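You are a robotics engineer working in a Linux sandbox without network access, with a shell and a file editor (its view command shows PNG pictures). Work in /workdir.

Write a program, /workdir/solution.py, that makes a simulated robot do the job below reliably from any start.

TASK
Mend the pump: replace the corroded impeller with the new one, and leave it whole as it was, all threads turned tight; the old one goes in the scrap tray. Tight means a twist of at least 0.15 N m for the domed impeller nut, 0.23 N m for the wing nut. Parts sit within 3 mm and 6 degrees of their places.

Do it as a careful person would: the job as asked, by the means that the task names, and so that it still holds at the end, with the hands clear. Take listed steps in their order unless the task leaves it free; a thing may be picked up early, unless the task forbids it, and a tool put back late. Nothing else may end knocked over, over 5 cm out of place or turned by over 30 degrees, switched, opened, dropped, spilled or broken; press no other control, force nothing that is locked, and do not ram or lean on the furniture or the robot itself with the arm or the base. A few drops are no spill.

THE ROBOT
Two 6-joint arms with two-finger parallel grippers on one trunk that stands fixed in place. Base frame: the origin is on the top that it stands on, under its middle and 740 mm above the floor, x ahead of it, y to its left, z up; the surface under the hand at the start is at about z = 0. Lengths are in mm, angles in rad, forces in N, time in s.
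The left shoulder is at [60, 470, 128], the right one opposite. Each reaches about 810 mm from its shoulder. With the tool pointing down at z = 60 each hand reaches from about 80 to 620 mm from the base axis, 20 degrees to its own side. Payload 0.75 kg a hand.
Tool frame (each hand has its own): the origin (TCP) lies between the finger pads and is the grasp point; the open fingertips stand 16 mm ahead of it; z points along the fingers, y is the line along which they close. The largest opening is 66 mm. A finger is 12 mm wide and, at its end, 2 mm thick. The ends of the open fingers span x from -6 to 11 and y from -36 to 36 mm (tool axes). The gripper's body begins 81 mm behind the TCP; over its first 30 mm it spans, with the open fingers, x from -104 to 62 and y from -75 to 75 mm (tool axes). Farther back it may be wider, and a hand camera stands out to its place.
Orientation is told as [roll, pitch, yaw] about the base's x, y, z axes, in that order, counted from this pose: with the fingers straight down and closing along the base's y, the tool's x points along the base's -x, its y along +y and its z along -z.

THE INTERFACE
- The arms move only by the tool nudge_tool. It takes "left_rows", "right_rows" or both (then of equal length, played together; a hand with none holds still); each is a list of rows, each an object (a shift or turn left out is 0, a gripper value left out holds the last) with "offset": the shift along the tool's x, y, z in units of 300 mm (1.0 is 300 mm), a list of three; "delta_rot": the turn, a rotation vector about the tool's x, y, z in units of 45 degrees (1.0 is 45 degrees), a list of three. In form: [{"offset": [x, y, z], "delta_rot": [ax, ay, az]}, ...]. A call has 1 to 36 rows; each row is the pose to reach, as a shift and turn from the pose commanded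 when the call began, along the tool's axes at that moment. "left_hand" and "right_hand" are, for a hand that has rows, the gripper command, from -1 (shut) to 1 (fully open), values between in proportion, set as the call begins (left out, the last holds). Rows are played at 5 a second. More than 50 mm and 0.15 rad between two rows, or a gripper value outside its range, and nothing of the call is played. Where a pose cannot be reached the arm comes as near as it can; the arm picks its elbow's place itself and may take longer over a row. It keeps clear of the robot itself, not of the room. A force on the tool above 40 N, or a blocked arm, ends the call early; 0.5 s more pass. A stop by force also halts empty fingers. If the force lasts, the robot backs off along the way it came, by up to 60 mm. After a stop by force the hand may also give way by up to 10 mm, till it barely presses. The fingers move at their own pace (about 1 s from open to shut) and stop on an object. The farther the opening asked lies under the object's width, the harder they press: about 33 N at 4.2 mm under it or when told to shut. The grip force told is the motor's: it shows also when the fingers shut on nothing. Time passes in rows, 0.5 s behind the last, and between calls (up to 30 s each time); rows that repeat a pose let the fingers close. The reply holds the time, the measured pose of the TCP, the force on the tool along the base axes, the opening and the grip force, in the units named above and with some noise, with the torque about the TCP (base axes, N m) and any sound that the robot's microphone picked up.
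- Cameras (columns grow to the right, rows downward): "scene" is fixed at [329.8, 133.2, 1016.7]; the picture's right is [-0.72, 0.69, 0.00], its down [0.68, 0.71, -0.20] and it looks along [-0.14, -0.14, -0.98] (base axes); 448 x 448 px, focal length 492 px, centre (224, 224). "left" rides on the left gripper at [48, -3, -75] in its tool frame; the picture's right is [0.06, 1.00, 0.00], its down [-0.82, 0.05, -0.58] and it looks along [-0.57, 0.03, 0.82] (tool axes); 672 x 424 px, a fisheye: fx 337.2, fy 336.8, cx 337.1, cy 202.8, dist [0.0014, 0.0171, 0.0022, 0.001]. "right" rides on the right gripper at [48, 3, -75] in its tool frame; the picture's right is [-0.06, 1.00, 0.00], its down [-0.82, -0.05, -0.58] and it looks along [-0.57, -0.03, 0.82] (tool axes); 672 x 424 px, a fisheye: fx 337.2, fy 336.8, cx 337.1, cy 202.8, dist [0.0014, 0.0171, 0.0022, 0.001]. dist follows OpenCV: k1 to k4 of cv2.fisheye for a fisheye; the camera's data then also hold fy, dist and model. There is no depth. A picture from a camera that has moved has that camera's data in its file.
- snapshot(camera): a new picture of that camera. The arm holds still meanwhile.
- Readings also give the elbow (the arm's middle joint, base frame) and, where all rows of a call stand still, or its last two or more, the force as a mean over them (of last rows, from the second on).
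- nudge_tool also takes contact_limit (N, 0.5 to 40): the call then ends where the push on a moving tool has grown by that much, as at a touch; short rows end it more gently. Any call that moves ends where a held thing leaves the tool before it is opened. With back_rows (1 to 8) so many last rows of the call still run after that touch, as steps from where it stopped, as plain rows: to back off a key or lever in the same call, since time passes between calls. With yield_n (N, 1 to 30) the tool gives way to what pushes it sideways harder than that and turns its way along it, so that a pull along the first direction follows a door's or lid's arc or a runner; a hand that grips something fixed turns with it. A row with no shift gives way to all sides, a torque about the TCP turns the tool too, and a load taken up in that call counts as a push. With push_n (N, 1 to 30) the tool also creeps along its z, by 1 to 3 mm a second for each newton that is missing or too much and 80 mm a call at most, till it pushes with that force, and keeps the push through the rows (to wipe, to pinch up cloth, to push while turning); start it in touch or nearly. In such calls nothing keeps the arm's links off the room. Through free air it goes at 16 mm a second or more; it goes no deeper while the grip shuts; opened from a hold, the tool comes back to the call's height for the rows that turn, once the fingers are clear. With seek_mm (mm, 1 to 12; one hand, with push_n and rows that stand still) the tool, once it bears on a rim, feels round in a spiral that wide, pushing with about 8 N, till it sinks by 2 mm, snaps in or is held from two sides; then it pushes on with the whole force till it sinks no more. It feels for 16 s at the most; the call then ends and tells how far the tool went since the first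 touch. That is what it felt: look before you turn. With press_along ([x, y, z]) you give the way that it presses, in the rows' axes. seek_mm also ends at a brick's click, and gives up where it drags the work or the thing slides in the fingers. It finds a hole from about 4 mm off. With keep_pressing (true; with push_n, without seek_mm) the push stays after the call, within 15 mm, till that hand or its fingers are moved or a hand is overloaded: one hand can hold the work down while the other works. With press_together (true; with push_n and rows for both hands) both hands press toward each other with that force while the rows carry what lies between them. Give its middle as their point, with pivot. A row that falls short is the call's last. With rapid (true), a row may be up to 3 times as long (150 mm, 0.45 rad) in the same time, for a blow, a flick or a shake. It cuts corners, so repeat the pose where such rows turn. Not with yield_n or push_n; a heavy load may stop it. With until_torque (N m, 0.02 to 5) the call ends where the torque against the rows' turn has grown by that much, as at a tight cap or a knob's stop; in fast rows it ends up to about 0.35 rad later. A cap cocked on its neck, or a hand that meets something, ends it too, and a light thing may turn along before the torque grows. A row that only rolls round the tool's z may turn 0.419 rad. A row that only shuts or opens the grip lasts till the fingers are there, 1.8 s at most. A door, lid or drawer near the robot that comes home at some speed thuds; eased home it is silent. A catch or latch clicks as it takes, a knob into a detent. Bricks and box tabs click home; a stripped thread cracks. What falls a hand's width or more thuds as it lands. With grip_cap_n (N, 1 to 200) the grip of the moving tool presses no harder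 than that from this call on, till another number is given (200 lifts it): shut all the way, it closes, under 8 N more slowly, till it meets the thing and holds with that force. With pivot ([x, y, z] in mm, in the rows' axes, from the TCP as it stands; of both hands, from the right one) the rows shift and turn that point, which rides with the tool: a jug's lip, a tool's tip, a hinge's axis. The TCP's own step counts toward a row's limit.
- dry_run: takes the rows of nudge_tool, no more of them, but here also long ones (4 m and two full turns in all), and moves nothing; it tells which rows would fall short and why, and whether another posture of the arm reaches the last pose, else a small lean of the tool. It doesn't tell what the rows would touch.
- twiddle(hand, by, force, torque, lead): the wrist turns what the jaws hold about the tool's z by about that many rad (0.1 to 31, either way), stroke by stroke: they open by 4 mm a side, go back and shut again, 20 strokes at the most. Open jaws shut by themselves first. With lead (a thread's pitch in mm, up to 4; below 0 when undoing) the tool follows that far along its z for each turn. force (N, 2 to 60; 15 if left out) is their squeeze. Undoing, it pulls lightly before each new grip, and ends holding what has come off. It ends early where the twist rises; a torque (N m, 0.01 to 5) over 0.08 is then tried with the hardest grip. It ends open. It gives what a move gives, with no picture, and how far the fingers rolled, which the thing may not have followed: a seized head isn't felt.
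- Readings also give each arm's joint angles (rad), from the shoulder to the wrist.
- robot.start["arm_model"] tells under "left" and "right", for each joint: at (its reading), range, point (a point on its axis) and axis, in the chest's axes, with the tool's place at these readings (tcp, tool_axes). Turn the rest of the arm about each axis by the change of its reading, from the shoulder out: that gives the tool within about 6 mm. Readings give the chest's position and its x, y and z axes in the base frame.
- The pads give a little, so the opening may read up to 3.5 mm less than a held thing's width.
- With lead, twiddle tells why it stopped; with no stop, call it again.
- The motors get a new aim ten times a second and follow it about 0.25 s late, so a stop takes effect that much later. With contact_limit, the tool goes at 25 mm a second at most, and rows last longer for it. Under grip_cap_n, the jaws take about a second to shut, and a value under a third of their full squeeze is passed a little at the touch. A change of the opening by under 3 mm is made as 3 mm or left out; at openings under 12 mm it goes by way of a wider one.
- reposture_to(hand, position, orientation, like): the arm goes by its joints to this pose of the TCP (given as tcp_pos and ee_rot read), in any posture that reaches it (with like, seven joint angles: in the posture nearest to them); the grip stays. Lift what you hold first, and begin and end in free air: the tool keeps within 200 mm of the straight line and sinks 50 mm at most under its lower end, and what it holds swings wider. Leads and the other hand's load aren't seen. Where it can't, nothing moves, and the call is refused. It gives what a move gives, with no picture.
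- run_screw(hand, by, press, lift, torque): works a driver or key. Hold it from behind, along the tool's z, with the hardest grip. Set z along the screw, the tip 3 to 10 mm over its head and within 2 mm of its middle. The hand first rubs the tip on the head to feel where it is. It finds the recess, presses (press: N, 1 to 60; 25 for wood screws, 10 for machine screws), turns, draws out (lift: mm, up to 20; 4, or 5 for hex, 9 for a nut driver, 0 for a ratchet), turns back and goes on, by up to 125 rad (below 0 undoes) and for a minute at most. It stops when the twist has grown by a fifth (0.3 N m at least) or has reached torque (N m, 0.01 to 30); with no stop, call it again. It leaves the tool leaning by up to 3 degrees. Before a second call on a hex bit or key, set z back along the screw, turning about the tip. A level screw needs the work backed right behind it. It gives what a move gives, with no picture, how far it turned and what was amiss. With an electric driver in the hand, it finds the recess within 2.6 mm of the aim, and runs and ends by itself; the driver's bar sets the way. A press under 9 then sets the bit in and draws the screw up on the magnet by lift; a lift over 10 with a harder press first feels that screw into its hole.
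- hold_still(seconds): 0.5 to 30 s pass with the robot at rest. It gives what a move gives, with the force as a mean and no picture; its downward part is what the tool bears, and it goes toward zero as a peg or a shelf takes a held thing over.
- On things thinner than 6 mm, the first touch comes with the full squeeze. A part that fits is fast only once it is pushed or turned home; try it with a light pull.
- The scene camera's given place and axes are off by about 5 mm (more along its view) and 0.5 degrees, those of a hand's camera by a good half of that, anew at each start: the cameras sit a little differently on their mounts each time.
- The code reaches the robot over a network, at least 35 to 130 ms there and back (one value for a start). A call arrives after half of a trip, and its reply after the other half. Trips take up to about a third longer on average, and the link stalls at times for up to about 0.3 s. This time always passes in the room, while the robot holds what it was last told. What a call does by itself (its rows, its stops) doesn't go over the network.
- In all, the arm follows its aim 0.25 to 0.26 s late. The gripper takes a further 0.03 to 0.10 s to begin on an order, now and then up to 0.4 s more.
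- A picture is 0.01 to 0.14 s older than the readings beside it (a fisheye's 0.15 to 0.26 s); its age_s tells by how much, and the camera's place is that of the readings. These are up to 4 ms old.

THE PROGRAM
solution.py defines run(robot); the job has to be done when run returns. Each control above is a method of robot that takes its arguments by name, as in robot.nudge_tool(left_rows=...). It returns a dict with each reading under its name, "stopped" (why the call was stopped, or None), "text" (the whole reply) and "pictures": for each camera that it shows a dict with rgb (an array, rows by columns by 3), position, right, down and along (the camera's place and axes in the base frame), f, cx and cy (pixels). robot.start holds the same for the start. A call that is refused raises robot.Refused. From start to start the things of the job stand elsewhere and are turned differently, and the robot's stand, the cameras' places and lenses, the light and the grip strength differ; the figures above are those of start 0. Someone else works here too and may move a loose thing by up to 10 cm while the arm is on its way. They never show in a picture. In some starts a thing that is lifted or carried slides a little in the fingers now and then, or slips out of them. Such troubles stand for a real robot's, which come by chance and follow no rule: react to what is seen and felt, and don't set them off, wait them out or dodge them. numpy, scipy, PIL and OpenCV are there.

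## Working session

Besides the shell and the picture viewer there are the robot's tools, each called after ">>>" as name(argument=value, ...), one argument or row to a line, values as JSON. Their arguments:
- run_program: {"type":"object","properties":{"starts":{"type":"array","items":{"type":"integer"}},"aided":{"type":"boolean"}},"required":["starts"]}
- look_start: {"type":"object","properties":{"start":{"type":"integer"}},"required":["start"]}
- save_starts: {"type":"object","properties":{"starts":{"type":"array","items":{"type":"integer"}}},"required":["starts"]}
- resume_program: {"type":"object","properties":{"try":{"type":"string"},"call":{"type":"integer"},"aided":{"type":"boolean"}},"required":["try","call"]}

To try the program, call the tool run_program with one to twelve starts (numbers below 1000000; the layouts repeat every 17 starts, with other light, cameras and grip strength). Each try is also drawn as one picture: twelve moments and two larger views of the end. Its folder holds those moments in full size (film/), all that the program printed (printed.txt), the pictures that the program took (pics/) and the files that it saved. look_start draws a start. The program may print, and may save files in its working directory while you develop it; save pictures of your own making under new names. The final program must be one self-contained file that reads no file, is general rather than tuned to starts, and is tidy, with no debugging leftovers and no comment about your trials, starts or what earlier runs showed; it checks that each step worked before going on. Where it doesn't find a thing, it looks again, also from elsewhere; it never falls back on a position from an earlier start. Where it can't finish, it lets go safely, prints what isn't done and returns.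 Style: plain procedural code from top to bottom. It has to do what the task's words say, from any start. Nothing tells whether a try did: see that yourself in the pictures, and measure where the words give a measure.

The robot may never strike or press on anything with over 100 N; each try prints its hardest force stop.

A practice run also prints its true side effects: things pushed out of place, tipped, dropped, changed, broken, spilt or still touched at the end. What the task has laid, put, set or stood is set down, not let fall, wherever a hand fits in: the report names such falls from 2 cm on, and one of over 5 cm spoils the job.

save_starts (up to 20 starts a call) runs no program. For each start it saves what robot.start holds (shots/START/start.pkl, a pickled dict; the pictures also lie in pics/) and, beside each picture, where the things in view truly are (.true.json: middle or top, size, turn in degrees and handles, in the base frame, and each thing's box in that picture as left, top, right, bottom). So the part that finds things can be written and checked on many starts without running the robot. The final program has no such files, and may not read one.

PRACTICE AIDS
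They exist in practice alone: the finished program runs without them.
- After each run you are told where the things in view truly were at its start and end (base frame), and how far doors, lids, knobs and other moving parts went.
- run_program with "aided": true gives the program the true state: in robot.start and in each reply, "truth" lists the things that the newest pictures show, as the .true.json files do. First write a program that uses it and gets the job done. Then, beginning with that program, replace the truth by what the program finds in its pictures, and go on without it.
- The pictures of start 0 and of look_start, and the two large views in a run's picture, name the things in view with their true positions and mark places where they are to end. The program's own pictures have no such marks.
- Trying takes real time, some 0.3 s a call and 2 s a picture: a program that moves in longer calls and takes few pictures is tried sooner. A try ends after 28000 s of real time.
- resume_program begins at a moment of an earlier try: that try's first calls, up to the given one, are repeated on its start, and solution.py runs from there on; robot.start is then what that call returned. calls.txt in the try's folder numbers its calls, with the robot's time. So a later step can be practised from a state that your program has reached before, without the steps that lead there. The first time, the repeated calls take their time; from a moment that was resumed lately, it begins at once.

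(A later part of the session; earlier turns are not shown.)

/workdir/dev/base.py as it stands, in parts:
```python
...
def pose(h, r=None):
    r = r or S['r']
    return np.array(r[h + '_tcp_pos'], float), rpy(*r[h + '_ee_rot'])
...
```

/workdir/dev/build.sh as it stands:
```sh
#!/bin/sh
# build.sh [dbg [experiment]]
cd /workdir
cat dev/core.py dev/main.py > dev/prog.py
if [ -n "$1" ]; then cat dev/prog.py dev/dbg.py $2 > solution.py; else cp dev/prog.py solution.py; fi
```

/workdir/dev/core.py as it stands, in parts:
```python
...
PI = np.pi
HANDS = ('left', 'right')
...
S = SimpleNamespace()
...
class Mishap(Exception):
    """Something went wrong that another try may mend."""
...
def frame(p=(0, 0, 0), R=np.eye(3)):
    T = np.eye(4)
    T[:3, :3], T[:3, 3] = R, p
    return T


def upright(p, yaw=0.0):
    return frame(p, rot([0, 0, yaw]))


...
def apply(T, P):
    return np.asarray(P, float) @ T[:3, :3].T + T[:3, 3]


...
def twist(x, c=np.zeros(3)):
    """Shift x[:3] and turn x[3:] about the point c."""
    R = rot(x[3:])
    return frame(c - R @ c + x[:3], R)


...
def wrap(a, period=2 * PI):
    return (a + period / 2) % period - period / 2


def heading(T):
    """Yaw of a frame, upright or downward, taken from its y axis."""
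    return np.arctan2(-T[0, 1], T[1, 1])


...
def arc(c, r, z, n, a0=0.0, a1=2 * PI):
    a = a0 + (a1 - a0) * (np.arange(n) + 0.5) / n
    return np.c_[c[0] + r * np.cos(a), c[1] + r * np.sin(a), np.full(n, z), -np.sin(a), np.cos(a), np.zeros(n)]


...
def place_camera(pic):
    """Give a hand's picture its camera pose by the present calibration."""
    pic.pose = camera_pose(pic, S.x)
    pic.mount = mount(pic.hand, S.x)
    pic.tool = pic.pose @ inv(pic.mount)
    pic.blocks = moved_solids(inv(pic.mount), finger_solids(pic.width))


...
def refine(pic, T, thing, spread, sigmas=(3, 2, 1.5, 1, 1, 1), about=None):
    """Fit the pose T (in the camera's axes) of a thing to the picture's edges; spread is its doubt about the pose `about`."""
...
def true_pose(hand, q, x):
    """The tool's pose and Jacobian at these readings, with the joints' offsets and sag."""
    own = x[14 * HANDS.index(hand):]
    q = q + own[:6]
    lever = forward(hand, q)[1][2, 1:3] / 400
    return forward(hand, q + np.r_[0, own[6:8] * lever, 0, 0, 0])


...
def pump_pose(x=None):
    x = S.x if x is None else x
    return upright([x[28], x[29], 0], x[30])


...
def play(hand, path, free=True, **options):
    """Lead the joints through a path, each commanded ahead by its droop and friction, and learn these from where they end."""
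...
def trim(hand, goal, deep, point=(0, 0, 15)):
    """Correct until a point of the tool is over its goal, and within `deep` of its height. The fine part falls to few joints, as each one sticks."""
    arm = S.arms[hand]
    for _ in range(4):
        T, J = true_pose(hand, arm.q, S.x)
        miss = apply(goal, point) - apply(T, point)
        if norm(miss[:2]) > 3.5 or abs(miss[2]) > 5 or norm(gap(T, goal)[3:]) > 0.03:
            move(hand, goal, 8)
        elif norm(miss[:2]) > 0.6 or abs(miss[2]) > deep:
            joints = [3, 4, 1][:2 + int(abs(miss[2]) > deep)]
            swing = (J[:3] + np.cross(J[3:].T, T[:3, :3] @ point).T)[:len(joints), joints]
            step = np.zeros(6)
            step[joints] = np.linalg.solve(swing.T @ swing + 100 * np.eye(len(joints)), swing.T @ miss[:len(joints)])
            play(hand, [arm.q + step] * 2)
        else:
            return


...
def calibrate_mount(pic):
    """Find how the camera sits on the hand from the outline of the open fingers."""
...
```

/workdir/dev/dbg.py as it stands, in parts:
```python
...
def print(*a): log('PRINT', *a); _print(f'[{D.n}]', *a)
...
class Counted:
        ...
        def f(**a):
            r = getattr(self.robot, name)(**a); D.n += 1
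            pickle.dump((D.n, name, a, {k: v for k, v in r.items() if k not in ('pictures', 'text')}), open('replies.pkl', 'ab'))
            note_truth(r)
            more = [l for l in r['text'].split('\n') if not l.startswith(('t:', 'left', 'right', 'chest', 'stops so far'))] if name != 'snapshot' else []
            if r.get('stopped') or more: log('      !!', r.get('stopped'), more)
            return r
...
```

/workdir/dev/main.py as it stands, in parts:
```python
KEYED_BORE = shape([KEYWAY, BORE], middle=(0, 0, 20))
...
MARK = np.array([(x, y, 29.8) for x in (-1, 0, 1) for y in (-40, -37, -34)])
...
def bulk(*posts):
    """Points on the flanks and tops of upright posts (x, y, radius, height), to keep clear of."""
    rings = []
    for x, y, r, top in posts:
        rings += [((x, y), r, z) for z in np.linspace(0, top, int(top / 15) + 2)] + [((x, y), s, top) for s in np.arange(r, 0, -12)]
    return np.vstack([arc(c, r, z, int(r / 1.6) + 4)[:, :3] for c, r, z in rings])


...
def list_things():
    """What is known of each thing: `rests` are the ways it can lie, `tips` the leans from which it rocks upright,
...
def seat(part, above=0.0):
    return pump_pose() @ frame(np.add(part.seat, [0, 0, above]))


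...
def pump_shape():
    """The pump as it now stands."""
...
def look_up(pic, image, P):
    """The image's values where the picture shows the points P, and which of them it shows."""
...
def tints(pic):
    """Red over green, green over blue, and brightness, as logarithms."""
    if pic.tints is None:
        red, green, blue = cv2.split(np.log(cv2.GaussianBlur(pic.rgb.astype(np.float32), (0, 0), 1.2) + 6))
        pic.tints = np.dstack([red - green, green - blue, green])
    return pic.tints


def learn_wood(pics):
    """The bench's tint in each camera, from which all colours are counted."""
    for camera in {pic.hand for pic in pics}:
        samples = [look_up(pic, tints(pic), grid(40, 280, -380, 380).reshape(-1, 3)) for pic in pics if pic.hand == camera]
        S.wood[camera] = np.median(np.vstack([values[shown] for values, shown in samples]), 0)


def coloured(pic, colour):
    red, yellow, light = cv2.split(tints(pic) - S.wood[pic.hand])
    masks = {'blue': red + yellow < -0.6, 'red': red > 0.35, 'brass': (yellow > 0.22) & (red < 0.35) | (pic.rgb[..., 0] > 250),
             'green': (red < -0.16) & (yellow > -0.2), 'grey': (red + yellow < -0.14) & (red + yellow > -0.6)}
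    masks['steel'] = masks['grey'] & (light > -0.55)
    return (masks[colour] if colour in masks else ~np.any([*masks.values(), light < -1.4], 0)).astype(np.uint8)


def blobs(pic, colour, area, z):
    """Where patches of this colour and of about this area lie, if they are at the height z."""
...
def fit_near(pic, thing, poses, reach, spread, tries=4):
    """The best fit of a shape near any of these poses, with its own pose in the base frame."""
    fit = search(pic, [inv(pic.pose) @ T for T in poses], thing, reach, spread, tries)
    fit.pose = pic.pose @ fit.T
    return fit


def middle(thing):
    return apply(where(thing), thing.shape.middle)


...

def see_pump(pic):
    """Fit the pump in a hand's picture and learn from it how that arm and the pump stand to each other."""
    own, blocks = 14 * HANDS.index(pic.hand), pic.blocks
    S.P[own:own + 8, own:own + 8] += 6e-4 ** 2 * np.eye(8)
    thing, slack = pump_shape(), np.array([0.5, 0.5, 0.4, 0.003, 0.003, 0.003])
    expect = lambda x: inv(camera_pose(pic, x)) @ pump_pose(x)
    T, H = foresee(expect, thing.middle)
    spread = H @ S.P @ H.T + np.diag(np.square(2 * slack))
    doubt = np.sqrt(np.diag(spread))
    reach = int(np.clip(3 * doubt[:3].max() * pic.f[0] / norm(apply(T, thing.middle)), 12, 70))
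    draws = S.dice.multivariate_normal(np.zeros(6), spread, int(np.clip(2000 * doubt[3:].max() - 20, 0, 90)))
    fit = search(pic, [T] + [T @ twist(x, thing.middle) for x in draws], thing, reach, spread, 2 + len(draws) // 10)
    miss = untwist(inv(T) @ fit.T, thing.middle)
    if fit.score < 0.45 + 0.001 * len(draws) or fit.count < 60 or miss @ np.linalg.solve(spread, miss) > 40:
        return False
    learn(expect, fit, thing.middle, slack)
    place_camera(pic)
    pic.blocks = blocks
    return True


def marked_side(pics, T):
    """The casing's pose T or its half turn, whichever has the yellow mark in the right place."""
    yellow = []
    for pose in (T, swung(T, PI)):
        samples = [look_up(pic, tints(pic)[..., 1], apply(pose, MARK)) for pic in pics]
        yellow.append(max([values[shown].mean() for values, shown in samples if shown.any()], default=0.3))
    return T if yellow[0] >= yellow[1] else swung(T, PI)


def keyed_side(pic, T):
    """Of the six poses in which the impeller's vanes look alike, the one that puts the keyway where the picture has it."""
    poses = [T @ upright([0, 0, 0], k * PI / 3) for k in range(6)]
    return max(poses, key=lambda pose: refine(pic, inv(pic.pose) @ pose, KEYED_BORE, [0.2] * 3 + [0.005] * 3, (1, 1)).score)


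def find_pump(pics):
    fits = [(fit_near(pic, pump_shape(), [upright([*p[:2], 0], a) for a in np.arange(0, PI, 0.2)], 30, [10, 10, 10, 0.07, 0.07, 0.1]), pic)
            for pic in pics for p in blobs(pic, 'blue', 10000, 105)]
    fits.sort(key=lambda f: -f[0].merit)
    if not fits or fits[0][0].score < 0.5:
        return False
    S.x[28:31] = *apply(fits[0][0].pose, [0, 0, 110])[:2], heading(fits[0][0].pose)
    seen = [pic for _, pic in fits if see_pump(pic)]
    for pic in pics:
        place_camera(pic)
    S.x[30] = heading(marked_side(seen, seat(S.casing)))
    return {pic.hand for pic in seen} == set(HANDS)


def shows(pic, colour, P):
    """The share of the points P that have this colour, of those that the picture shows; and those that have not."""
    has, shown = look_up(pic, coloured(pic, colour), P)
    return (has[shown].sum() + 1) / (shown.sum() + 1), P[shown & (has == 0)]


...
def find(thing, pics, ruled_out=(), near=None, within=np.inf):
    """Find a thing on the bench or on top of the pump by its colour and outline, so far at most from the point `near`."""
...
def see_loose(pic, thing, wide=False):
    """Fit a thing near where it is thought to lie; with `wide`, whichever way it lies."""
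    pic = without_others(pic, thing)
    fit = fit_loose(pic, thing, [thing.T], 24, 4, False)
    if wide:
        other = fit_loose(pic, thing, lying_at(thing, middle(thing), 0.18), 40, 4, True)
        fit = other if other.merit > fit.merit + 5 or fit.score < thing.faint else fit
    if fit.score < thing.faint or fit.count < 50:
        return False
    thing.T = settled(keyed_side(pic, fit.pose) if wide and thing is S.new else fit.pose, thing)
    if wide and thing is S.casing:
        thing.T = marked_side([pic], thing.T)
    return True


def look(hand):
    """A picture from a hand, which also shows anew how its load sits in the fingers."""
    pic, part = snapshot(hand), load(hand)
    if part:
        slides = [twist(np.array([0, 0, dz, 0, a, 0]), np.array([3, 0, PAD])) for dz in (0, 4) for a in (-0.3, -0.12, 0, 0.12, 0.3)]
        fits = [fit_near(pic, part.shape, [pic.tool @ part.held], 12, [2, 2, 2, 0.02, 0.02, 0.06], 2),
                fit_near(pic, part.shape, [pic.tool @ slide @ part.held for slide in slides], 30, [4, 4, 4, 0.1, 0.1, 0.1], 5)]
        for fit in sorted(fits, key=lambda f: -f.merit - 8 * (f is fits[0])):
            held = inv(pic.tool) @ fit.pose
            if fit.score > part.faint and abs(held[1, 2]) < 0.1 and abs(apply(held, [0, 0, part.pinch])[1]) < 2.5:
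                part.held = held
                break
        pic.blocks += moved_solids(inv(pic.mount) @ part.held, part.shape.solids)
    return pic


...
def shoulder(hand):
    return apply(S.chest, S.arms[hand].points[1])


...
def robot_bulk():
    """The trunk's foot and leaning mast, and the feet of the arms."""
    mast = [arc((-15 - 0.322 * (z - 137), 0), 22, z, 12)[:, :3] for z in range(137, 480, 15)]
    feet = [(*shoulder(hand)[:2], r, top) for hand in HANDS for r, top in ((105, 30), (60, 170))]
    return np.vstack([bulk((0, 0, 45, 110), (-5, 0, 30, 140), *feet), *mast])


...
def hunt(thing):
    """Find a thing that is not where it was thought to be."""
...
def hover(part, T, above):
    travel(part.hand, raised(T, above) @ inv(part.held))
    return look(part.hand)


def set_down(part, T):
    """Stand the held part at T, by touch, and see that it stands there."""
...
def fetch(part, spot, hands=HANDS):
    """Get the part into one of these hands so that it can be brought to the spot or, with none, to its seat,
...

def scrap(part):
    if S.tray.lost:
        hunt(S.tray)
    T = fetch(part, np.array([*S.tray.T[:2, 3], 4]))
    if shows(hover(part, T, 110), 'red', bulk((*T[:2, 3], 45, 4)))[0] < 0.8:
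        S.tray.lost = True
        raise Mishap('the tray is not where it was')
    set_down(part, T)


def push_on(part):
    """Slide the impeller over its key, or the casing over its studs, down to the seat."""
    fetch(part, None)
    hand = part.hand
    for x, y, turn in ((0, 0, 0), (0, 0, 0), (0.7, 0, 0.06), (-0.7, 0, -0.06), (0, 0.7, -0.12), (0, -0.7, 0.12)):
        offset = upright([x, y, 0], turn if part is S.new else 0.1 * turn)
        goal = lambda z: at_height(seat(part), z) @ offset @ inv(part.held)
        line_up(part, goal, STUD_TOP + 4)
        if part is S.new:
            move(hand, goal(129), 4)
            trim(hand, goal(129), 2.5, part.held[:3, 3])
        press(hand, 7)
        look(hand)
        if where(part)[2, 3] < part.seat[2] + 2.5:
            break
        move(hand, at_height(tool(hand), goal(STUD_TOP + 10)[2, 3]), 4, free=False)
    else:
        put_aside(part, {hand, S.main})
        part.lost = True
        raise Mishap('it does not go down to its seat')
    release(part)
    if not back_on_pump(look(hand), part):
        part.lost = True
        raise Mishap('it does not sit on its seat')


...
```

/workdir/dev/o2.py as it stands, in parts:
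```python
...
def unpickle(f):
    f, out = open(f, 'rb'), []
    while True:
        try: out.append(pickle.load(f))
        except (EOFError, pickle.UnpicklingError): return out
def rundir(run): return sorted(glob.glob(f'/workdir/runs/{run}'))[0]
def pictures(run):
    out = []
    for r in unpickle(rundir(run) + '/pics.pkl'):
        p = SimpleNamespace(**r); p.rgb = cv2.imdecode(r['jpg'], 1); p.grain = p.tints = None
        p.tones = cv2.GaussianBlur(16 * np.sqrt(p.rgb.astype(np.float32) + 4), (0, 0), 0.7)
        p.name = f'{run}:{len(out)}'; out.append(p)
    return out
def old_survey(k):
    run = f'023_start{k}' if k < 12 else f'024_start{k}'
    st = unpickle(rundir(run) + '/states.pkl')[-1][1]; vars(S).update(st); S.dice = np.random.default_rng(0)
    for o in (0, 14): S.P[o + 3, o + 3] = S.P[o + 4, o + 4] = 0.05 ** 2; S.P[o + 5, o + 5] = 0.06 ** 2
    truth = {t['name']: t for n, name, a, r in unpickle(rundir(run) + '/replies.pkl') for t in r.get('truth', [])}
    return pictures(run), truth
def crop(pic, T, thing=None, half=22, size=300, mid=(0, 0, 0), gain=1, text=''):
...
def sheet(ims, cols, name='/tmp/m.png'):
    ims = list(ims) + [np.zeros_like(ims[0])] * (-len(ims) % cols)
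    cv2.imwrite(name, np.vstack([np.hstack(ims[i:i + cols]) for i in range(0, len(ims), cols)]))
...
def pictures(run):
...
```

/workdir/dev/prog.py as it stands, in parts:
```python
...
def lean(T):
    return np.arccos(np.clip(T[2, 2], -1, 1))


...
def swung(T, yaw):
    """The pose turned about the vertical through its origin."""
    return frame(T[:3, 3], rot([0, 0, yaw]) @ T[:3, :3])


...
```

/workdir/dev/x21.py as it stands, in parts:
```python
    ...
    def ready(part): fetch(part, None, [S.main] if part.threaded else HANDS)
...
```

View /tmp/m.png

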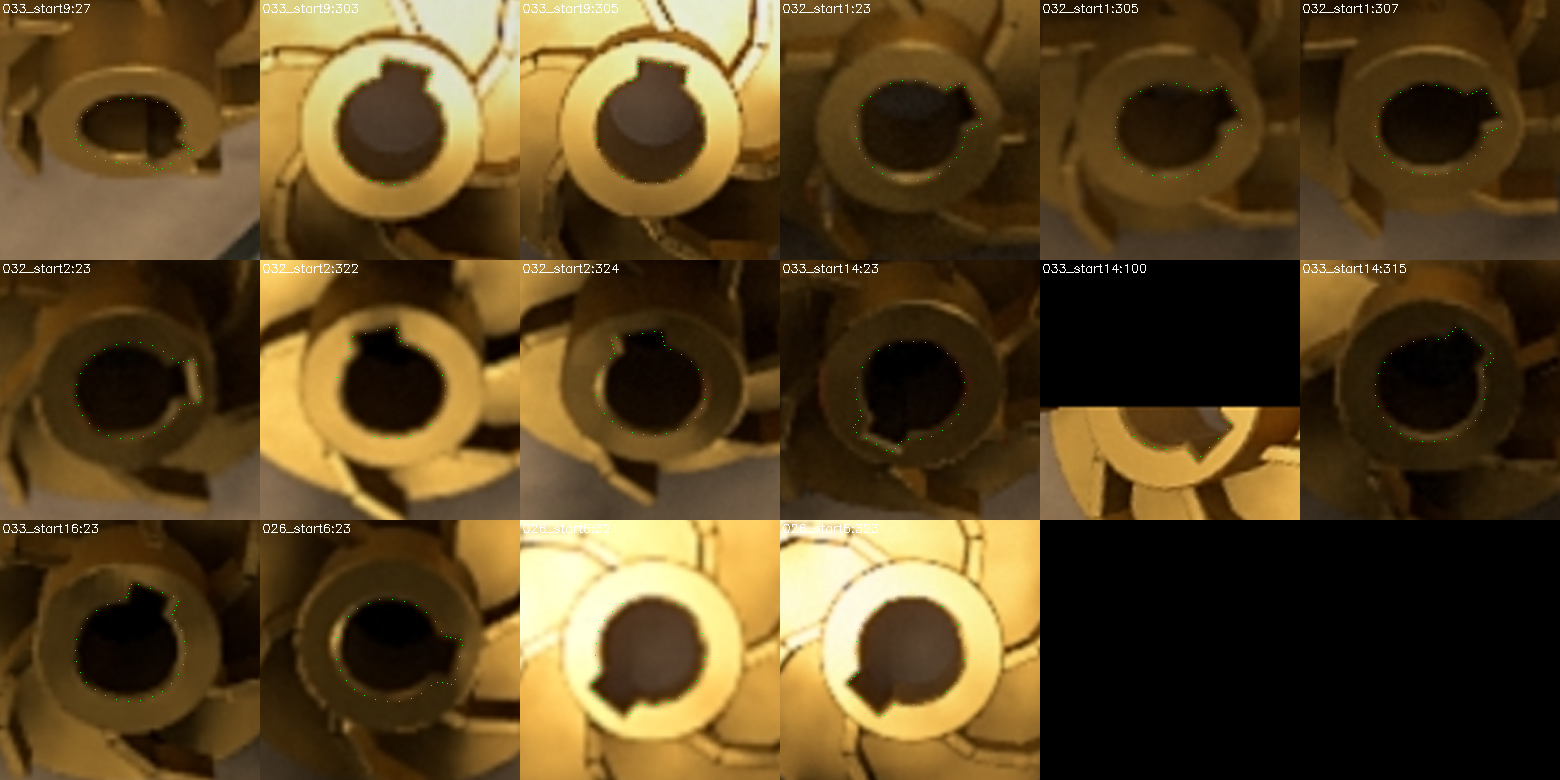

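```bash
cd /workdir/dev; python - <<'E'
s=open('main.py').read()
def rep(a,b):
    global s
    assert s.count(a)==1,(s.count(a),a)
    s=s.replace(a,b)
rep("""    return max(poses, key=lambda pose: refine(pic, inv(pic.pose) @ pose, KEYED_BORE, [0.2] * 3 + [0.005] * 3, (1, 1)).score)
""","""    scores = [refine(pic, inv(pic.pose) @ pose, KEYED_BORE, [0.2] * 3 + [0.005] * 3, (1, 1)).score for pose in poses]
    return poses[np.argmax(scores)] if max(scores) > scores[0] + 0.1 else T
""")
rep("keyed_side(pic, fit.pose) if wide and thing is S.new else fit.pose","keyed_side(pic, fit.pose) if thing is S.new else fit.pose")
rep("""                part.held = held
""","""                part.held = inv(pic.tool) @ keyed_side(pic, fit.pose) if part is S.new else held
""")
rep("'red': red > 0.35,","'red': (red > 0.1) & (red - yellow > 0.3),")
rep("def see_pump(pic):","def see_pump(pic, hints=()):")
rep("[T] + [T @ twist(x, thing.middle) for x in draws], thing","[T, *hints] + [T @ twist(x, thing.middle) for x in draws], thing")
a=s.index("def find_pump"); b=s.index("def shows")
s=s[:a]+'''def fit_pump_at(pic, p):
    """The best fit of the pump near the point p, with the camera's own place and tilt still in doubt."""
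    thing, spread = pump_shape(), [15, 15, 15, 0.1, 0.1, 0.1]
    fit = fit_near(pic, thing, [upright([*p[:2], 0], a) for a in np.arange(0, PI, 0.2)], 30, spread)
    for size in (1, 0.6, 0.4):
        draws = S.dice.normal(0, size, (40, 6)) * [0, 0, 18, 0.07, 0.07, 0.05]
        poses = [fit.pose @ upright([0, 0, 0], k * PI) @ twist(x, thing.middle) for k, x in enumerate(draws)]
        fit = max(fit, fit_near(pic, thing, poses, 16, spread, 5), key=lambda f: f.merit)
    return fit


def find_pump(pics):
    """Find the pump in the hands' pictures; whether both hands have seen it."""
    fits = sorted(((fit_pump_at(pic, p), pic) for pic in pics for p in blobs(pic, 'blue', 10000, 105)), key=lambda f: -f[0].merit)
    if not fits or fits[0][0].score < 0.48:
        return False
    best, pic = fits[0]
    S.x[28:31] = *apply(best.pose, [0, 0, 110])[:2], heading(marked_side([pic], best.pose @ frame(S.casing.seat)))
    seen = [pic for fit, pic in fits if see_pump(pic, [fit.T, fit.T @ upright([0, 0, 0], PI)])]
    for pic in pics:
        place_camera(pic)
    S.x[30] = heading(marked_side(seen, seat(S.casing)))
    return {pic.hand for pic in seen} == set(HANDS)


'''+s[b:]
a=s.index("def scrap(part)"); b=s.index("def push_on")
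s=s[:a]+'''def scrap(part):
    """Set the part down in the tray, and see that the tray's floor lies all round it."""
    floor = lambda: np.array([*S.tray.T[:2, 3], 4])
    if S.tray.lost:
        hunt(S.tray)
    T = fetch(part, floor())
    hand = part.hand
    if shows(hover(part, T, 110), 'red', bulk((*floor()[:2], 45, 0)))[0] < 0.6:
        hunt(S.tray)
        T = fetch(part, floor())
    set_down(part, T)
    if shows(look(hand), 'red', arc(middle(part), 35, 4, 40)[:, :3])[0] < 0.6:
        hunt(S.tray)
        if (np.abs(apply(inv(S.tray.T), middle(part))[:2]) > [55, 45]).any():
            raise Mishap('it has missed the tray')


'''+s[b:]
open('main.py','w').write(s)
s=open('core.py').read()
rep("""    for _ in range(4):
        T, J = true_pose(hand, arm.q, S.x)
        miss = apply(goal, point) - apply(T, point)
""","""    for slack in (0, 0, 0.1, 0.2, 0.4, 0.6, 0.8):
        T, J = true_pose(hand, arm.q, S.x)
        miss, low = apply(goal, point) - apply(T, point), deep + 1.5 * slack
""")
rep("""        elif norm(miss[:2]) > 0.6 or abs(miss[2]) > deep:
            joints = [3, 4, 1][:2 + int(abs(miss[2]) > deep)]
""","""        elif norm(miss[:2]) > 0.6 + slack or abs(miss[2]) > low:
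            joints = [3, 4, 1][:2 + int(abs(miss[2]) > low)]
""")
rep("play(hand, [arm.q + step] * 2)","play(hand, [arm.q + 0.8 * step] * 2)")
open('core.py','w').write(s)
E
./build.sh dbg
cat > s16.py <<'E'
"""Offline survey on the pictures of whole runs."""
from s9 import *
def fresh_survey(run, upto=22):
    pics = pictures(run); st = unpickle(rundir(run) + '/states.pkl')[0]; vars(S).update(st[2]); list_things(); S.robot_bulk = robot_bulk()
    truth = {t['name']: t for n, name, a, r in unpickle(rundir(run) + '/replies.pkl')[:20] for t in r.get('truth', []) if 'centre' in t}
    pics = [ready(p) for n, p in pics.items() if n < upto]
    for hand in HANDS: calibrate_mount(next(p for p in pics if p.hand == hand))
    for p in pics[1:]: place_camera(p)
    return pics, truth
for run in sys.argv[1:]:
    if run.isdigit(): pics, truth = old_survey(int(run)); list_things(); S.robot_bulk = robot_bulk(); pics = pics[-1:] + pics[:-1]
    else: pics, truth = fresh_survey(run)
    t0 = time.time(); learn_wood(pics); scores = []
    real = prog.learn
    def learn2(e, fit, c, s): scores.append(round(float(fit.score), 2)); real(e, fit, c, s)
    prog.learn = learn2; ok = find_pump(pics[1:]); prog.learn = real
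    S.main = min(HANDS, key=lambda hand: norm(shoulder(hand) - pump_pose()[:3, 3]))
    t = truth['domed impeller nut']; msg = f"{run} pump {ok} {scores} {(S.x[28:30] - t['centre'][:2]).round()} {np.degrees(wrap(S.x[30] - np.radians(t['yaw']))):.1f} {time.time() - t0:.0f}s"
    for th in (S.tray, S.new):
        th.lost = not find(th, pics); t = truth[th.name]
        msg += f" | {th.name[:5]} " + ('LOST' if th.lost else f"{(th.T[:3, 3] - [*t['centre'][:2], 0]).round()} {np.degrees(wrap(heading(th.T) - np.radians(t['yaw']), th.period)):.0f}")
    print(msg, np.degrees(S.x[[3, 4, 5, 17, 18, 19]]).round(), flush=True)
E
(python s16.py 033_start3 033_start9 033_start14 033_start16 032_start1 032_start2 0 1 2 3 4 5 > /tmp/a.txt 2>&1 &  python s16.py 6 7 8 9 10 11 12 13 14 15 16 > /tmp/b.txt 2>&1; wait); cat /tmp/a.txt /tmp/b.txt
```

```text
033_start3 pump False [] [26. -9.] 179.0 8s | scrap [-0. -2. -1.] 1 | new i [ 27. -13.  -4.] -4 [-0. -0. -0. -0. -0. -0.]
033_start9 pump True [0.76, 0.72, 0.65, 0.72, 0.79, 0.77] [ 6. -3.] -0.0 12s | scrap [-11.   6.  -1.] 0 | new i [5. 1. 4.] -1 [ 1. -1.  1. -1. -0.  0.]
033_start14 pump True [0.75, 0.78, 0.77] [-1. -2.] 0.8 8s | scrap [ 3. -6.  0.] 0 | new i [-9. -4.  0.] -8 [ 3.  2. -1. -2.  0. -5.]
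033_start16 pump True [0.73, 0.79, 0.77, 0.76, 0.69, 0.76] [ 2. -0.] -0.6 13s | scrap [ 0. -6. -2.] 1 | new i [ 2. -3.  1.] -5 [-3.  0. -2. -2.  1. -2.]
032_start1 pump True [0.73, 0.67, 0.68, 0.73, 0.78] [1. 1.] 0.9 11s | scrap [ 2.  2. -6.] 1 | new i [ 3. -1.  1.] -4 [-0.  1.  2.  1. -1. -0.]
032_start2 pump True [0.73, 0.71, 0.73, 0.77, 0.79, 0.78] [7. 0.] -1.9 12s | scrap [16.  6. -6.] -2 | new i [-7. -8.  1.] -5 [-3. -3. -6. -1.  2.  2.]
0 pump True [0.78, 0.8, 0.67, 0.62, 0.7, 0.83] [-4. -4.] 0.4 12s | scrap [-7. -0. -4.] 0 | new i [-3.  4.  1.] -4 [ 1.  3.  2. -0.  3.  2.]
1 pump True [0.73, 0.74, 0.71, 0.76, 0.67, 0.68] [-0.  1.] 0.8 13s | scrap [ 3.  2. -6.] 1 | new i [2. 0. 0.] -4 [-1.  2.  2.  1. -1. -0.]
2 pump True [0.75, 0.74, 0.72, 0.72, 0.76, 0.79, 0.72] [6. 2.] -1.7 15s | scrap [12.  7. -6.] -2 | new i [-7. -8.  1.] -5 [-3. -3. -6. -1.  2.  2.]
3 pump True [0.74, 0.76, 0.72, 0.69, 0.64, 0.72] [1. 1.] -0.5 12s | scrap [ 0. -3. -2.] 1 | new i [-1.  0.  2.] -5 [ 4. -2.  2.  4. -0.  0.]
4 pump True [0.79, 0.79, 0.82, 0.69, 0.63, 0.59] [ 3. -2.] 0.8 12s | scrap [10. -5. -7.] 1 | new i [ 4. -4.  1.] 9 [-1. -0.  1. -2. -1. -1.]
5 pump True [0.71, 0.71, 0.7, 0.76, 0.74, 0.79] [5. 2.] -2.5 12s | scrap [-1. -5. -0.] 1 | new i [-8.  7.  0.] -7 [-3. -3. -2.  0.  3.  1.]
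6 pump True [0.76, 0.77, 0.73, 0.74, 0.7, 0.74] [1. 2.] -0.8 12s | scrap [-7. -1. -1.] 0 | new i [-7.  2.  1.] -6 [ 2. -2. -4.  2.  0.  0.]
7 pump True [0.75, 0.76, 0.73, 0.74, 0.79, 0.81] [ 8. -5.] -0.6 13s | scrap [3. 1. 3.] -0 | new i [-9.  8.  1.] -4 [-0. -2.  5. -6.  0. -4.]
8 pump True [0.78, 0.79, 0.74, 0.7, 0.67, 0.75] [-3. -4.] 0.9 12s | scrap [ 2. -8. -6.] 1 | new i [ 3. -1.  2.] 3 [ 5.  0.  3.  0. -0.  1.]
9 pump True [0.76, 0.75, 0.72, 0.69, 0.66, 0.76] [ 4. -4.] -0.0 13s | scrap [-12.   6.  -4.] 0 | new i [ 3. -9.  2.] -1 [ 1. -1.  1. -1.  1.  0.]
10 pump True [0.73, 0.7, 0.73, 0.7, 0.72, 0.76] [-0. -1.] 0.3 12s | scrap [ 1. -5. -6.] 0 | new i [15.  2.  1.] -4 [ 1.  1.  1. -0.  0.  2.]
11 pump True [0.77, 0.77, 0.74, 0.8, 0.72, 0.81] [ 5. -5.] 0.6 12s | scrap [ 3. -2. -5.] 0 | new i [4. 1. 4.] 4 [ 1. -1.  1. -3.  0.  3.]
12 pump True [0.73, 0.7, 0.7, 0.7, 0.67, 0.78] [ 0. -5.] 2.6 13s | scrap [-9. -4. -6.] 3 | new i [ 8.  0. -1.] -6 [ 1.  4.  0. -3. -1.  2.]
13 pump True [0.7, 0.71, 0.78, 0.75, 0.71, 0.64, 0.65] [10. -0.] 0.4 13s | scrap [12. -5. -0.] -1 | new i [9. 1. 1.] -3 [ 0. -1.  3. -2. -3. -1.]
14 pump True [0.81, 0.78, 0.75, 0.79, 0.76, 0.77] [-4. -4.] 1.1 12s | scrap [ 0. -6. -3.] 1 | new i [-9. -4. -0.] -8 [ 3.  2. -1. -2.  1. -5.]
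15 pump True [0.76, 0.74, 0.77, 0.75, 0.69, 0.7] [1. 2.] -0.6 12s | scrap [-2.  3. -7.] -0 | new i [-1.  0.  0.] -6 [-0.  0. -1.  1.  1.  2.]
16 pump True [0.74, 0.72, 0.78, 0.75, 0.73, 0.81] [-1.  2.] -0.2 11s | scrap [-1.  6. -4.] 0 | new i [ 2. -3.  1.] -5 [-2.  1. -1. -1.  0. -2.]
```

```bash
cd /workdir/dev; cat > /tmp/v5.py <<'E'
import sys; sys.path.insert(0,'/workdir/dev'); sys.argv=sys.argv[:1]
from s16 import *
pics,truth=fresh_survey('033_start3'); learn_wood(pics); ims=[]
for pic in pics[1:]:
    print(pic.name,pic.f,pic.centre,pic.dist,pic.pose[:3,3])
    for p in blobs(pic,'blue',10000,105):
        f=fit_pump_at(pic,p); print('  ',p,f.score,f.count,f.pose[:3,3],np.degrees(lean(f.pose)),np.degrees(heading(f.pose)))
        ims.append(crop(pic,f.T,pump_shape(),110,500,(0,0,80),1.5))
pics,truth=old_survey(3); list_things(); pics = pics[-1:] + pics[:-1]; learn_wood(pics)
for pic in pics[1:]:
    print(pic.name,pic.f,pic.centre,pic.dist,pic.pose[:3,3])
    for p in blobs(pic,'blue',10000,105):
        f=fit_pump_at(pic,p); print('  ',p,f.score,f.count,f.pose[:3,3],np.degrees(lean(f.pose)),np.degrees(heading(f.pose)))
        ims.append(crop(pic,f.T,pump_shape(),110,500,(0,0,80),1.5))
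sheet(ims[:6],3)
E
python /tmp/v5.py
```

```text
033_start3:5 [337.2 336.8] [337.1 202.8] [0.   0.   0.02 0.   1.  ] [133.63 189.18 398.88]
033_start3:7 [337.2 336.8] [337.1 202.8] [0.   0.   0.02 0.   1.  ] [103.89 249.81 397.27]
   [157.04 124.21 105.  ] 0.6622883530946607 309 [184.4   99.37 -12.6 ] 4.9914933706784685 -91.46873028991055
033_start3:9 [337.2 336.8] [337.1 202.8] [0.   0.   0.02 0.   1.  ] [164.82 281.12 398.57]
   [175.05 114.8  105.  ] 0.630261344630749 400 [184.99  99.37 -11.27] 4.896347099591651 -91.68146098777498
033_start3:11 [337.2 336.8] [337.1 202.8] [0.   0.   0.02 0.   1.  ] [194.32 218.27 397.07]
033_start3:14 [337.2 336.8] [337.1 202.8] [0.   0.   0.02 0.   1.  ] [ 131.67 -187.8   397.32]
033_start3:16 [337.2 336.8] [337.1 202.8] [0.   0.   0.02 0.   1.  ] [ 103.71 -253.6   399.22]
033_start3:18 [337.2 336.8] [337.1 202.8] [0.   0.   0.02 0.   1.  ] [ 167.39 -280.    396.62]
   [179.99  11.47 105.  ] 0.7157716932455546 349 [191.62  56.86 -14.55] 3.8230280011080007 -90.9864737130236
033_start3:20 [337.2 336.8] [337.1 202.8] [0.   0.   0.02 0.   1.  ] [ 195.3  -217.91  396.12]
023_start3:0 [337.2 336.8] [337.1 202.8] [0.   0.   0.02 0.   1.  ] [151.86 184.22 396.58]
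023_start3:1 [337.2 336.8] [337.1 202.8] [0.   0.   0.02 0.   1.  ] [100.13 228.65 396.88]
   [174.73 103.18 105.  ] 0.6888091312564252 467 [187.3   98.36 -13.18] 5.171478925476081 -91.79509944361665
023_start3:2 [337.2 336.8] [337.1 202.8] [0.   0.   0.02 0.   1.  ] [143.63 280.18 396.47]
   [178.89 110.94 105.  ] 0.6419303071906007 445 [185.27  99.31 -11.86] 5.00748332001352 -91.79586762787933
023_start3:3 [337.2 336.8] [337.1 202.8] [0.   0.   0.02 0.   1.  ] [194.77 236.67 396.78]
   [178.73  99.85 105.  ] 0.7248134593596962 342 [184.44  97.07 -13.7 ] 4.180055597703188 -91.68696054248889
023_start3:4 [337.2 336.8] [337.1 202.8] [0.   0.   0.02 0.   1.  ] [ 151.07 -185.22  397.27]
023_start3:5 [337.2 336.8] [337.1 202.8] [0.   0.   0.02 0.   1.  ] [  99.41 -229.32  396.36]
   [176.74  22.76 105.  ] 0.7435947511089454 473 [189.62  54.34 -14.98] 3.524348185345088 -90.7081893070114
023_start3:6 [337.2 336.8] [337.1 202.8] [0.   0.   0.02 0.   1.  ] [ 144.1  -281.69  396.36]
   [183.76  12.9  105.  ] 0.7255911124433305 451 [191.9   55.89 -14.07] 3.8937309778289233 -91.0625821930638
023_start3:7 [337.2 336.8] [337.1 202.8] [0.   0.   0.02 0.   1.  ] [ 195.48 -237.29  396.76]
   [189.62  24.02 105.  ] 0.7627531974152436 428 [189.48  57.47 -13.41] 3.5589863819760037 -90.98676279214034
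```

View /tmp/m.png

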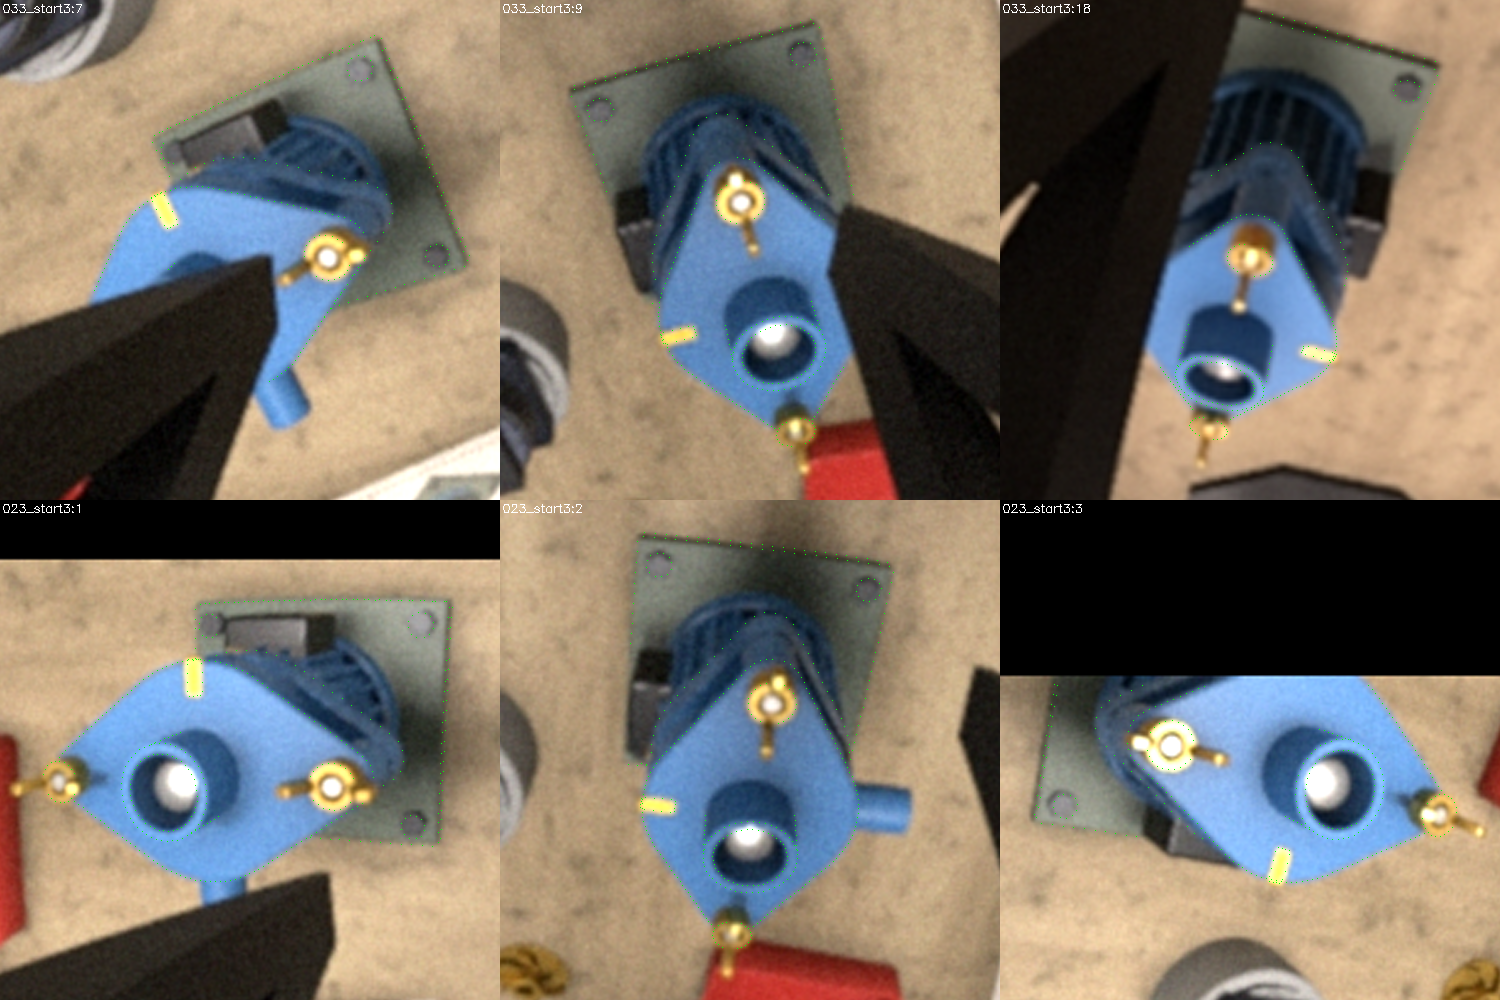

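```bash
cd /workdir/dev; python - <<'E'
s=open('main.py').read()
def rep(a,b):
    global s
    assert s.count(a)==1,(s.count(a),a)
    s=s.replace(a,b)
rep("""    best, pic = fits[0]
    S.x[28:31] = *apply(best.pose, [0, 0, 110])[:2], heading(marked_side([pic], best.pose @ frame(S.casing.seat)))
    seen = [pic for fit, pic in fits if see_pump(pic, [fit.T, fit.T @ upright([0, 0, 0], PI)])]
""","""    S.x[28:31] = *apply(fits[0][0].pose, [0, 0, 110])[:2], heading(fits[0][0].pose)
    seen = [pic for fit, pic in fits if see_pump(pic, [fit.T @ upright([0, 0, 0], PI * round((heading(fit.pose) - S.x[30]) / PI))])]
""")
rep("default=0.3))","default=-0.1))")
rep("""    for pose in (T, swung(T, PI)):
        samples""","""    poses = T, T @ upright([0, 0, 0], PI)
    for pose in poses:
        samples""")
rep("    return T if yellow[0] >= yellow[1] else swung(T, PI)","    return poses[np.argmax(yellow)]")
open('main.py','w').write(s)
E
./build.sh dbg; cat > /tmp/v6.py <<'E'
import sys; sys.path.insert(0,'/workdir/dev'); runs=sys.argv[1:]; sys.argv=sys.argv[:1]
from s16 import *
for run in runs:
    pics,truth=fresh_survey(run); learn_wood(pics); print(run,find_pump(pics[1:]),S.x[28:30],np.degrees(S.x[30]))
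    for pic in pics[1:]:
        out=[]
        for pose in (seat(S.casing),swung(seat(S.casing),PI)):
            v,sh=look_up(pic,tints(pic)[...,1],apply(pose,MARK)); out.append(v[sh].mean().round(2) if sh.any() else None)
        print('   ',pic.name,*out)
E
python /tmp/v6.py 033_start3 032_start1 033_start14
```

```text
033_start3 True [162.38  68.16] -90.9005309962127
    033_start3:5 None None
    033_start3:7 0.69 None
    033_start3:9 0.62 None
    033_start3:11 0.72 None
    033_start3:14 None None
    033_start3:16 0.21 None
    033_start3:18 0.3 None
    033_start3:20 None None
032_start1 True [160.6   70.41] -89.14761916553275
    032_start1:5 None None
    032_start1:7 0.81 None
    032_start1:9 0.73 -0.23
    032_start1:11 0.79 None
    032_start1:14 None None
    032_start1:16 0.48 None
    032_start1:18 0.37 -0.23
    032_start1:20 0.36 None
033_start14 True [159.33 -32.38] -89.16765604868333
    033_start14:5 None None
    033_start14:7 None None
    033_start14:9 0.52 None
    033_start14:11 None None
    033_start14:14 None None
    033_start14:16 0.59 None
    033_start14:18 0.54 None
    033_start14:20 0.56 None
```

>>> run_program(
  starts=[3,16,21,22,24,25],
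  aided=true,
)

```text
start 3: the program ran to its end; ended at 1185 s after 625 calls; force stops 0; side effects: none; picture: runs/034_start3/film.png
truly, at the start (base frame, mm): new impeller middle [39.0, -188.0, 10.0], turned 55.0 degrees; blue pump casing middle [171.0, 70.0, 125.0], turned -90.0 degrees; domed impeller nut middle [160.0, 70.0, 136.0], turned -90.0 degrees; wing nut middle [160.0, 128.0, 138.0], turned -90.0 degrees; wing nut middle [160.0, 12.0, 138.0], turned -90.0 degrees; corroded impeller middle [160.0, 70.0, 117.0], turned -90.0 degrees; scrap top [220.0, -208.0, 4.0], turned -98.0 degrees; pump leaflet middle [447.0, -51.0, 133.0], turned -79.0 degrees; scrap tray middle [220.0, -208.0, 16.0], turned -98.0 degrees; twenty tooth gear middle [400.0, 350.0, 10.0], turned -82.0 degrees
truly, at the end (base frame, mm): blue pump casing middle [172.0, 70.0, 125.0], turned -90.0 degrees; domed impeller nut middle [160.0, 70.0, 136.0], turned 109.0 degrees; wing nut middle [160.0, 128.0, 138.0], turned 157.0 degrees; wing nut middle [160.0, 12.0, 138.0], turned 6.0 degrees; corroded impeller middle [219.0, -204.0, 14.0], turned -148.0 degrees; scrap top [220.0, -208.0, 4.0], turned -98.0 degrees; twenty tooth gear middle [400.0, 350.0, 10.0], turned -82.0 degrees; scrap tray middle [220.0, -208.0, 16.0], turned -98.0 degrees; pump leaflet middle [447.0, -51.0, 133.0], turned -79.0 degrees
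[426] The domed nut slips in the fingers and may not be tight enough.
[625] The pump is mended.
end t 1185.3 calls 625 cpu 49

start 16: the program ran to its end; ended at 1251 s after 686 calls; force stops 0; side effects: none; picture: runs/034_start16/film.png
truly, at the start (base frame, mm): new impeller middle [162.0, 134.0, 10.0], turned 163.0 degrees; blue pump casing middle [78.0, -70.0, 125.0], turned 90.0 degrees; domed impeller nut middle [90.0, -70.0, 136.0], turned 90.0 degrees; wing nut middle [90.0, -128.0, 138.0], turned 90.0 degrees; wing nut middle [90.0, -12.0, 138.0], turned 90.0 degrees; scrap top [11.0, 268.0, 4.0], turned 83.0 degrees; scrap tray middle [11.0, 268.0, 16.0], turned 83.0 degrees
truly, at the end (base frame, mm): new impeller middle [90.0, -70.0, 117.0], turned 87.0 degrees; blue pump casing middle [78.0, -70.0, 125.0], turned 90.0 degrees; domed impeller nut middle [90.0, -70.0, 136.0], turned 140.0 degrees; wing nut middle [90.0, -128.0, 138.0], turned 142.0 degrees; wing nut middle [90.0, -12.0, 138.0], turned 111.0 degrees; corroded impeller middle [10.0, 262.0, 14.0], turned -61.0 degrees; scrap top [11.0, 268.0, 4.0], turned 83.0 degrees
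[303] Mishap: the corroded impeller slipped out of the fingers.
[686] The pump is mended.
end t 1251.0 calls 686 cpu 52

start 21: the program ran to its end; ended at 1135 s after 650 calls; force stops 0; side effects: none; picture: runs/034_start21/film.png
truly, at the start (base frame, mm): new impeller middle [221.0, -57.0, 10.0], turned -38.0 degrees; blue pump casing middle [171.0, 70.0, 125.0], turned -90.0 degrees; domed impeller nut middle [160.0, 70.0, 136.0], turned -90.0 degrees; wing nut middle [160.0, 128.0, 138.0], turned -90.0 degrees; wing nut middle [160.0, 12.0, 138.0], turned -90.0 degrees; corroded impeller middle [160.0, 70.0, 117.0], turned -90.0 degrees; scrap top [205.0, -252.0, 4.0], turned -71.0 degrees; pump leaflet middle [449.0, -28.0, 133.0], turned -95.0 degrees; scrap tray middle [205.0, -252.0, 16.0], turned -71.0 degrees; twenty tooth gear middle [400.0, 350.0, 10.0], turned -82.0 degrees
truly, at the end (base frame, mm): blue pump casing middle [172.0, 70.0, 125.0], turned -90.0 degrees; domed impeller nut middle [160.0, 70.0, 136.0], turned 48.0 degrees; wing nut middle [160.0, 128.0, 138.0], turned -153.0 degrees; wing nut middle [160.0, 12.0, 138.0], turned 21.0 degrees; corroded impeller middle [211.0, -252.0, 14.0], turned -153.0 degrees; scrap top [205.0, -252.0, 4.0], turned -71.0 degrees; twenty tooth gear middle [400.0, 350.0, 10.0], turned -82.0 degrees; scrap tray middle [205.0, -252.0, 16.0], turned -71.0 degrees
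[650] The pump is mended.
end t 1134.6 calls 650 cpu 50

start 22: the program ran to its end; ended at 1237 s after 686 calls; force stops 0; side effects: none; picture: runs/034_start22/film.png
truly, at the start (base frame, mm): new impeller middle [19.0, -229.0, 10.0], turned -128.0 degrees; blue pump casing middle [172.0, 70.0, 125.0], turned -90.0 degrees; domed impeller nut middle [160.0, 70.0, 136.0], turned -90.0 degrees; wing nut middle [160.0, 128.0, 138.0], turned -90.0 degrees; wing nut middle [160.0, 12.0, 138.0], turned -90.0 degrees; corroded impeller middle [160.0, 70.0, 117.0], turned -90.0 degrees; scrap top [261.0, -236.0, 4.0], turned -94.0 degrees; pump leaflet middle [458.0, 11.0, 133.0], turned -89.0 degrees; scrap tray middle [261.0, -236.0, 16.0], turned -94.0 degrees; twenty tooth gear middle [400.0, 350.0, 10.0], turned -82.0 degrees
truly, at the end (base frame, mm): blue pump casing middle [171.0, 69.0, 125.0], turned -90.0 degrees; domed impeller nut middle [160.0, 70.0, 136.0], turned 12.0 degrees; wing nut middle [160.0, 128.0, 138.0], turned 8.0 degrees; wing nut middle [160.0, 12.0, 138.0], turned 28.0 degrees; corroded impeller middle [287.0, -248.0, 14.0], turned 179.0 degrees; scrap top [261.0, -236.0, 4.0], turned -94.0 degrees; twenty tooth gear middle [400.0, 350.0, 10.0], turned -82.0 degrees; scrap tray middle [261.0, -236.0, 16.0], turned -94.0 degrees
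[350] Mishap: the domed nut has slid in the fingers.
[352] Mishap: the domed nut slipped out of the fingers.
[596] Mishap: the wing nut slipped out of the fingers.
[686] The pump is mended.
end t 1237.0 calls 686 cpu 58

start 24: the program ran to its end; ended at 1005 s after 551 calls; force stops 0; side effects: none; picture: runs/034_start24/film.png
truly, at the start (base frame, mm): new impeller middle [123.0, -147.0, 10.0], turned 71.0 degrees; blue pump casing middle [172.0, 70.0, 125.0], turned -90.0 degrees; domed impeller nut middle [160.0, 70.0, 136.0], turned -90.0 degrees; wing nut middle [160.0, 128.0, 138.0], turned -90.0 degrees; wing nut middle [160.0, 12.0, 138.0], turned -90.0 degrees; corroded impeller middle [160.0, 70.0, 117.0], turned -90.0 degrees; scrap top [308.0, -256.0, 4.0], turned -70.0 degrees; pump leaflet middle [394.0, 83.0, 133.0], turned -84.0 degrees; scrap tray middle [308.0, -256.0, 16.0], turned -70.0 degrees
truly, at the end (base frame, mm): new impeller middle [160.0, 70.0, 117.0], turned -94.0 degrees; blue pump casing middle [171.0, 70.0, 125.0], turned -90.0 degrees; domed impeller nut middle [160.0, 70.0, 136.0], turned 105.0 degrees; wing nut middle [40.0, 109.0, 11.0], turned -56.0 degrees; wing nut middle [160.0, 12.0, 138.0], turned 3.0 degrees; corroded impeller middle [309.0, -248.0, 14.0], turned -2.0 degrees; scrap top [308.0, -256.0, 4.0], turned -70.0 degrees; scrap tray middle [308.0, -256.0, 16.0], turned -70.0 degrees; pump leaflet middle [394.0, 83.0, 133.0], turned -84.0 degrees
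[547] Stopped: there is no room to set the casing down. Not done: screw a wing nut on.
end t 1005.2 calls 551 cpu 50

start 25: the program ran to its end; ended at 1173 s after 643 calls; force stops 0; side effects: none; picture: runs/034_start25/film.png
truly, at the start (base frame, mm): new impeller middle [190.0, -77.0, 10.0], turned 130.0 degrees; blue pump casing middle [172.0, 70.0, 125.0], turned -90.0 degrees; domed impeller nut middle [160.0, 70.0, 136.0], turned -90.0 degrees; wing nut middle [160.0, 128.0, 138.0], turned -90.0 degrees; wing nut middle [160.0, 12.0, 138.0], turned -90.0 degrees; corroded impeller middle [160.0, 70.0, 117.0], turned -90.0 degrees; scrap top [104.0, -259.0, 4.0], turned 108.0 degrees; pump leaflet middle [405.0, 79.0, 133.0], turned -109.0 degrees; scrap tray middle [104.0, -259.0, 16.0], turned 108.0 degrees; twenty tooth gear middle [400.0, 350.0, 10.0], turned -82.0 degrees
truly, at the end (base frame, mm): blue pump casing middle [171.0, 70.0, 125.0], turned -90.0 degrees; domed impeller nut middle [160.0, 70.0, 136.0], turned -15.0 degrees; wing nut middle [160.0, 128.0, 138.0], turned -22.0 degrees; wing nut middle [160.0, 12.0, 138.0], turned 6.0 degrees; corroded impeller middle [105.0, -256.0, 14.0], turned -147.0 degrees; scrap top [104.0, -259.0, 4.0], turned 108.0 degrees; twenty tooth gear middle [400.0, 350.0, 10.0], turned -82.0 degrees; scrap tray middle [104.0, -259.0, 16.0], turned 108.0 degrees; pump leaflet middle [405.0, 79.0, 133.0], turned -109.0 degrees
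[433] The domed nut slips in the fingers and may not be tight enough.
[643] The pump is mended.
end t 1173.3 calls 643 cpu 47
```

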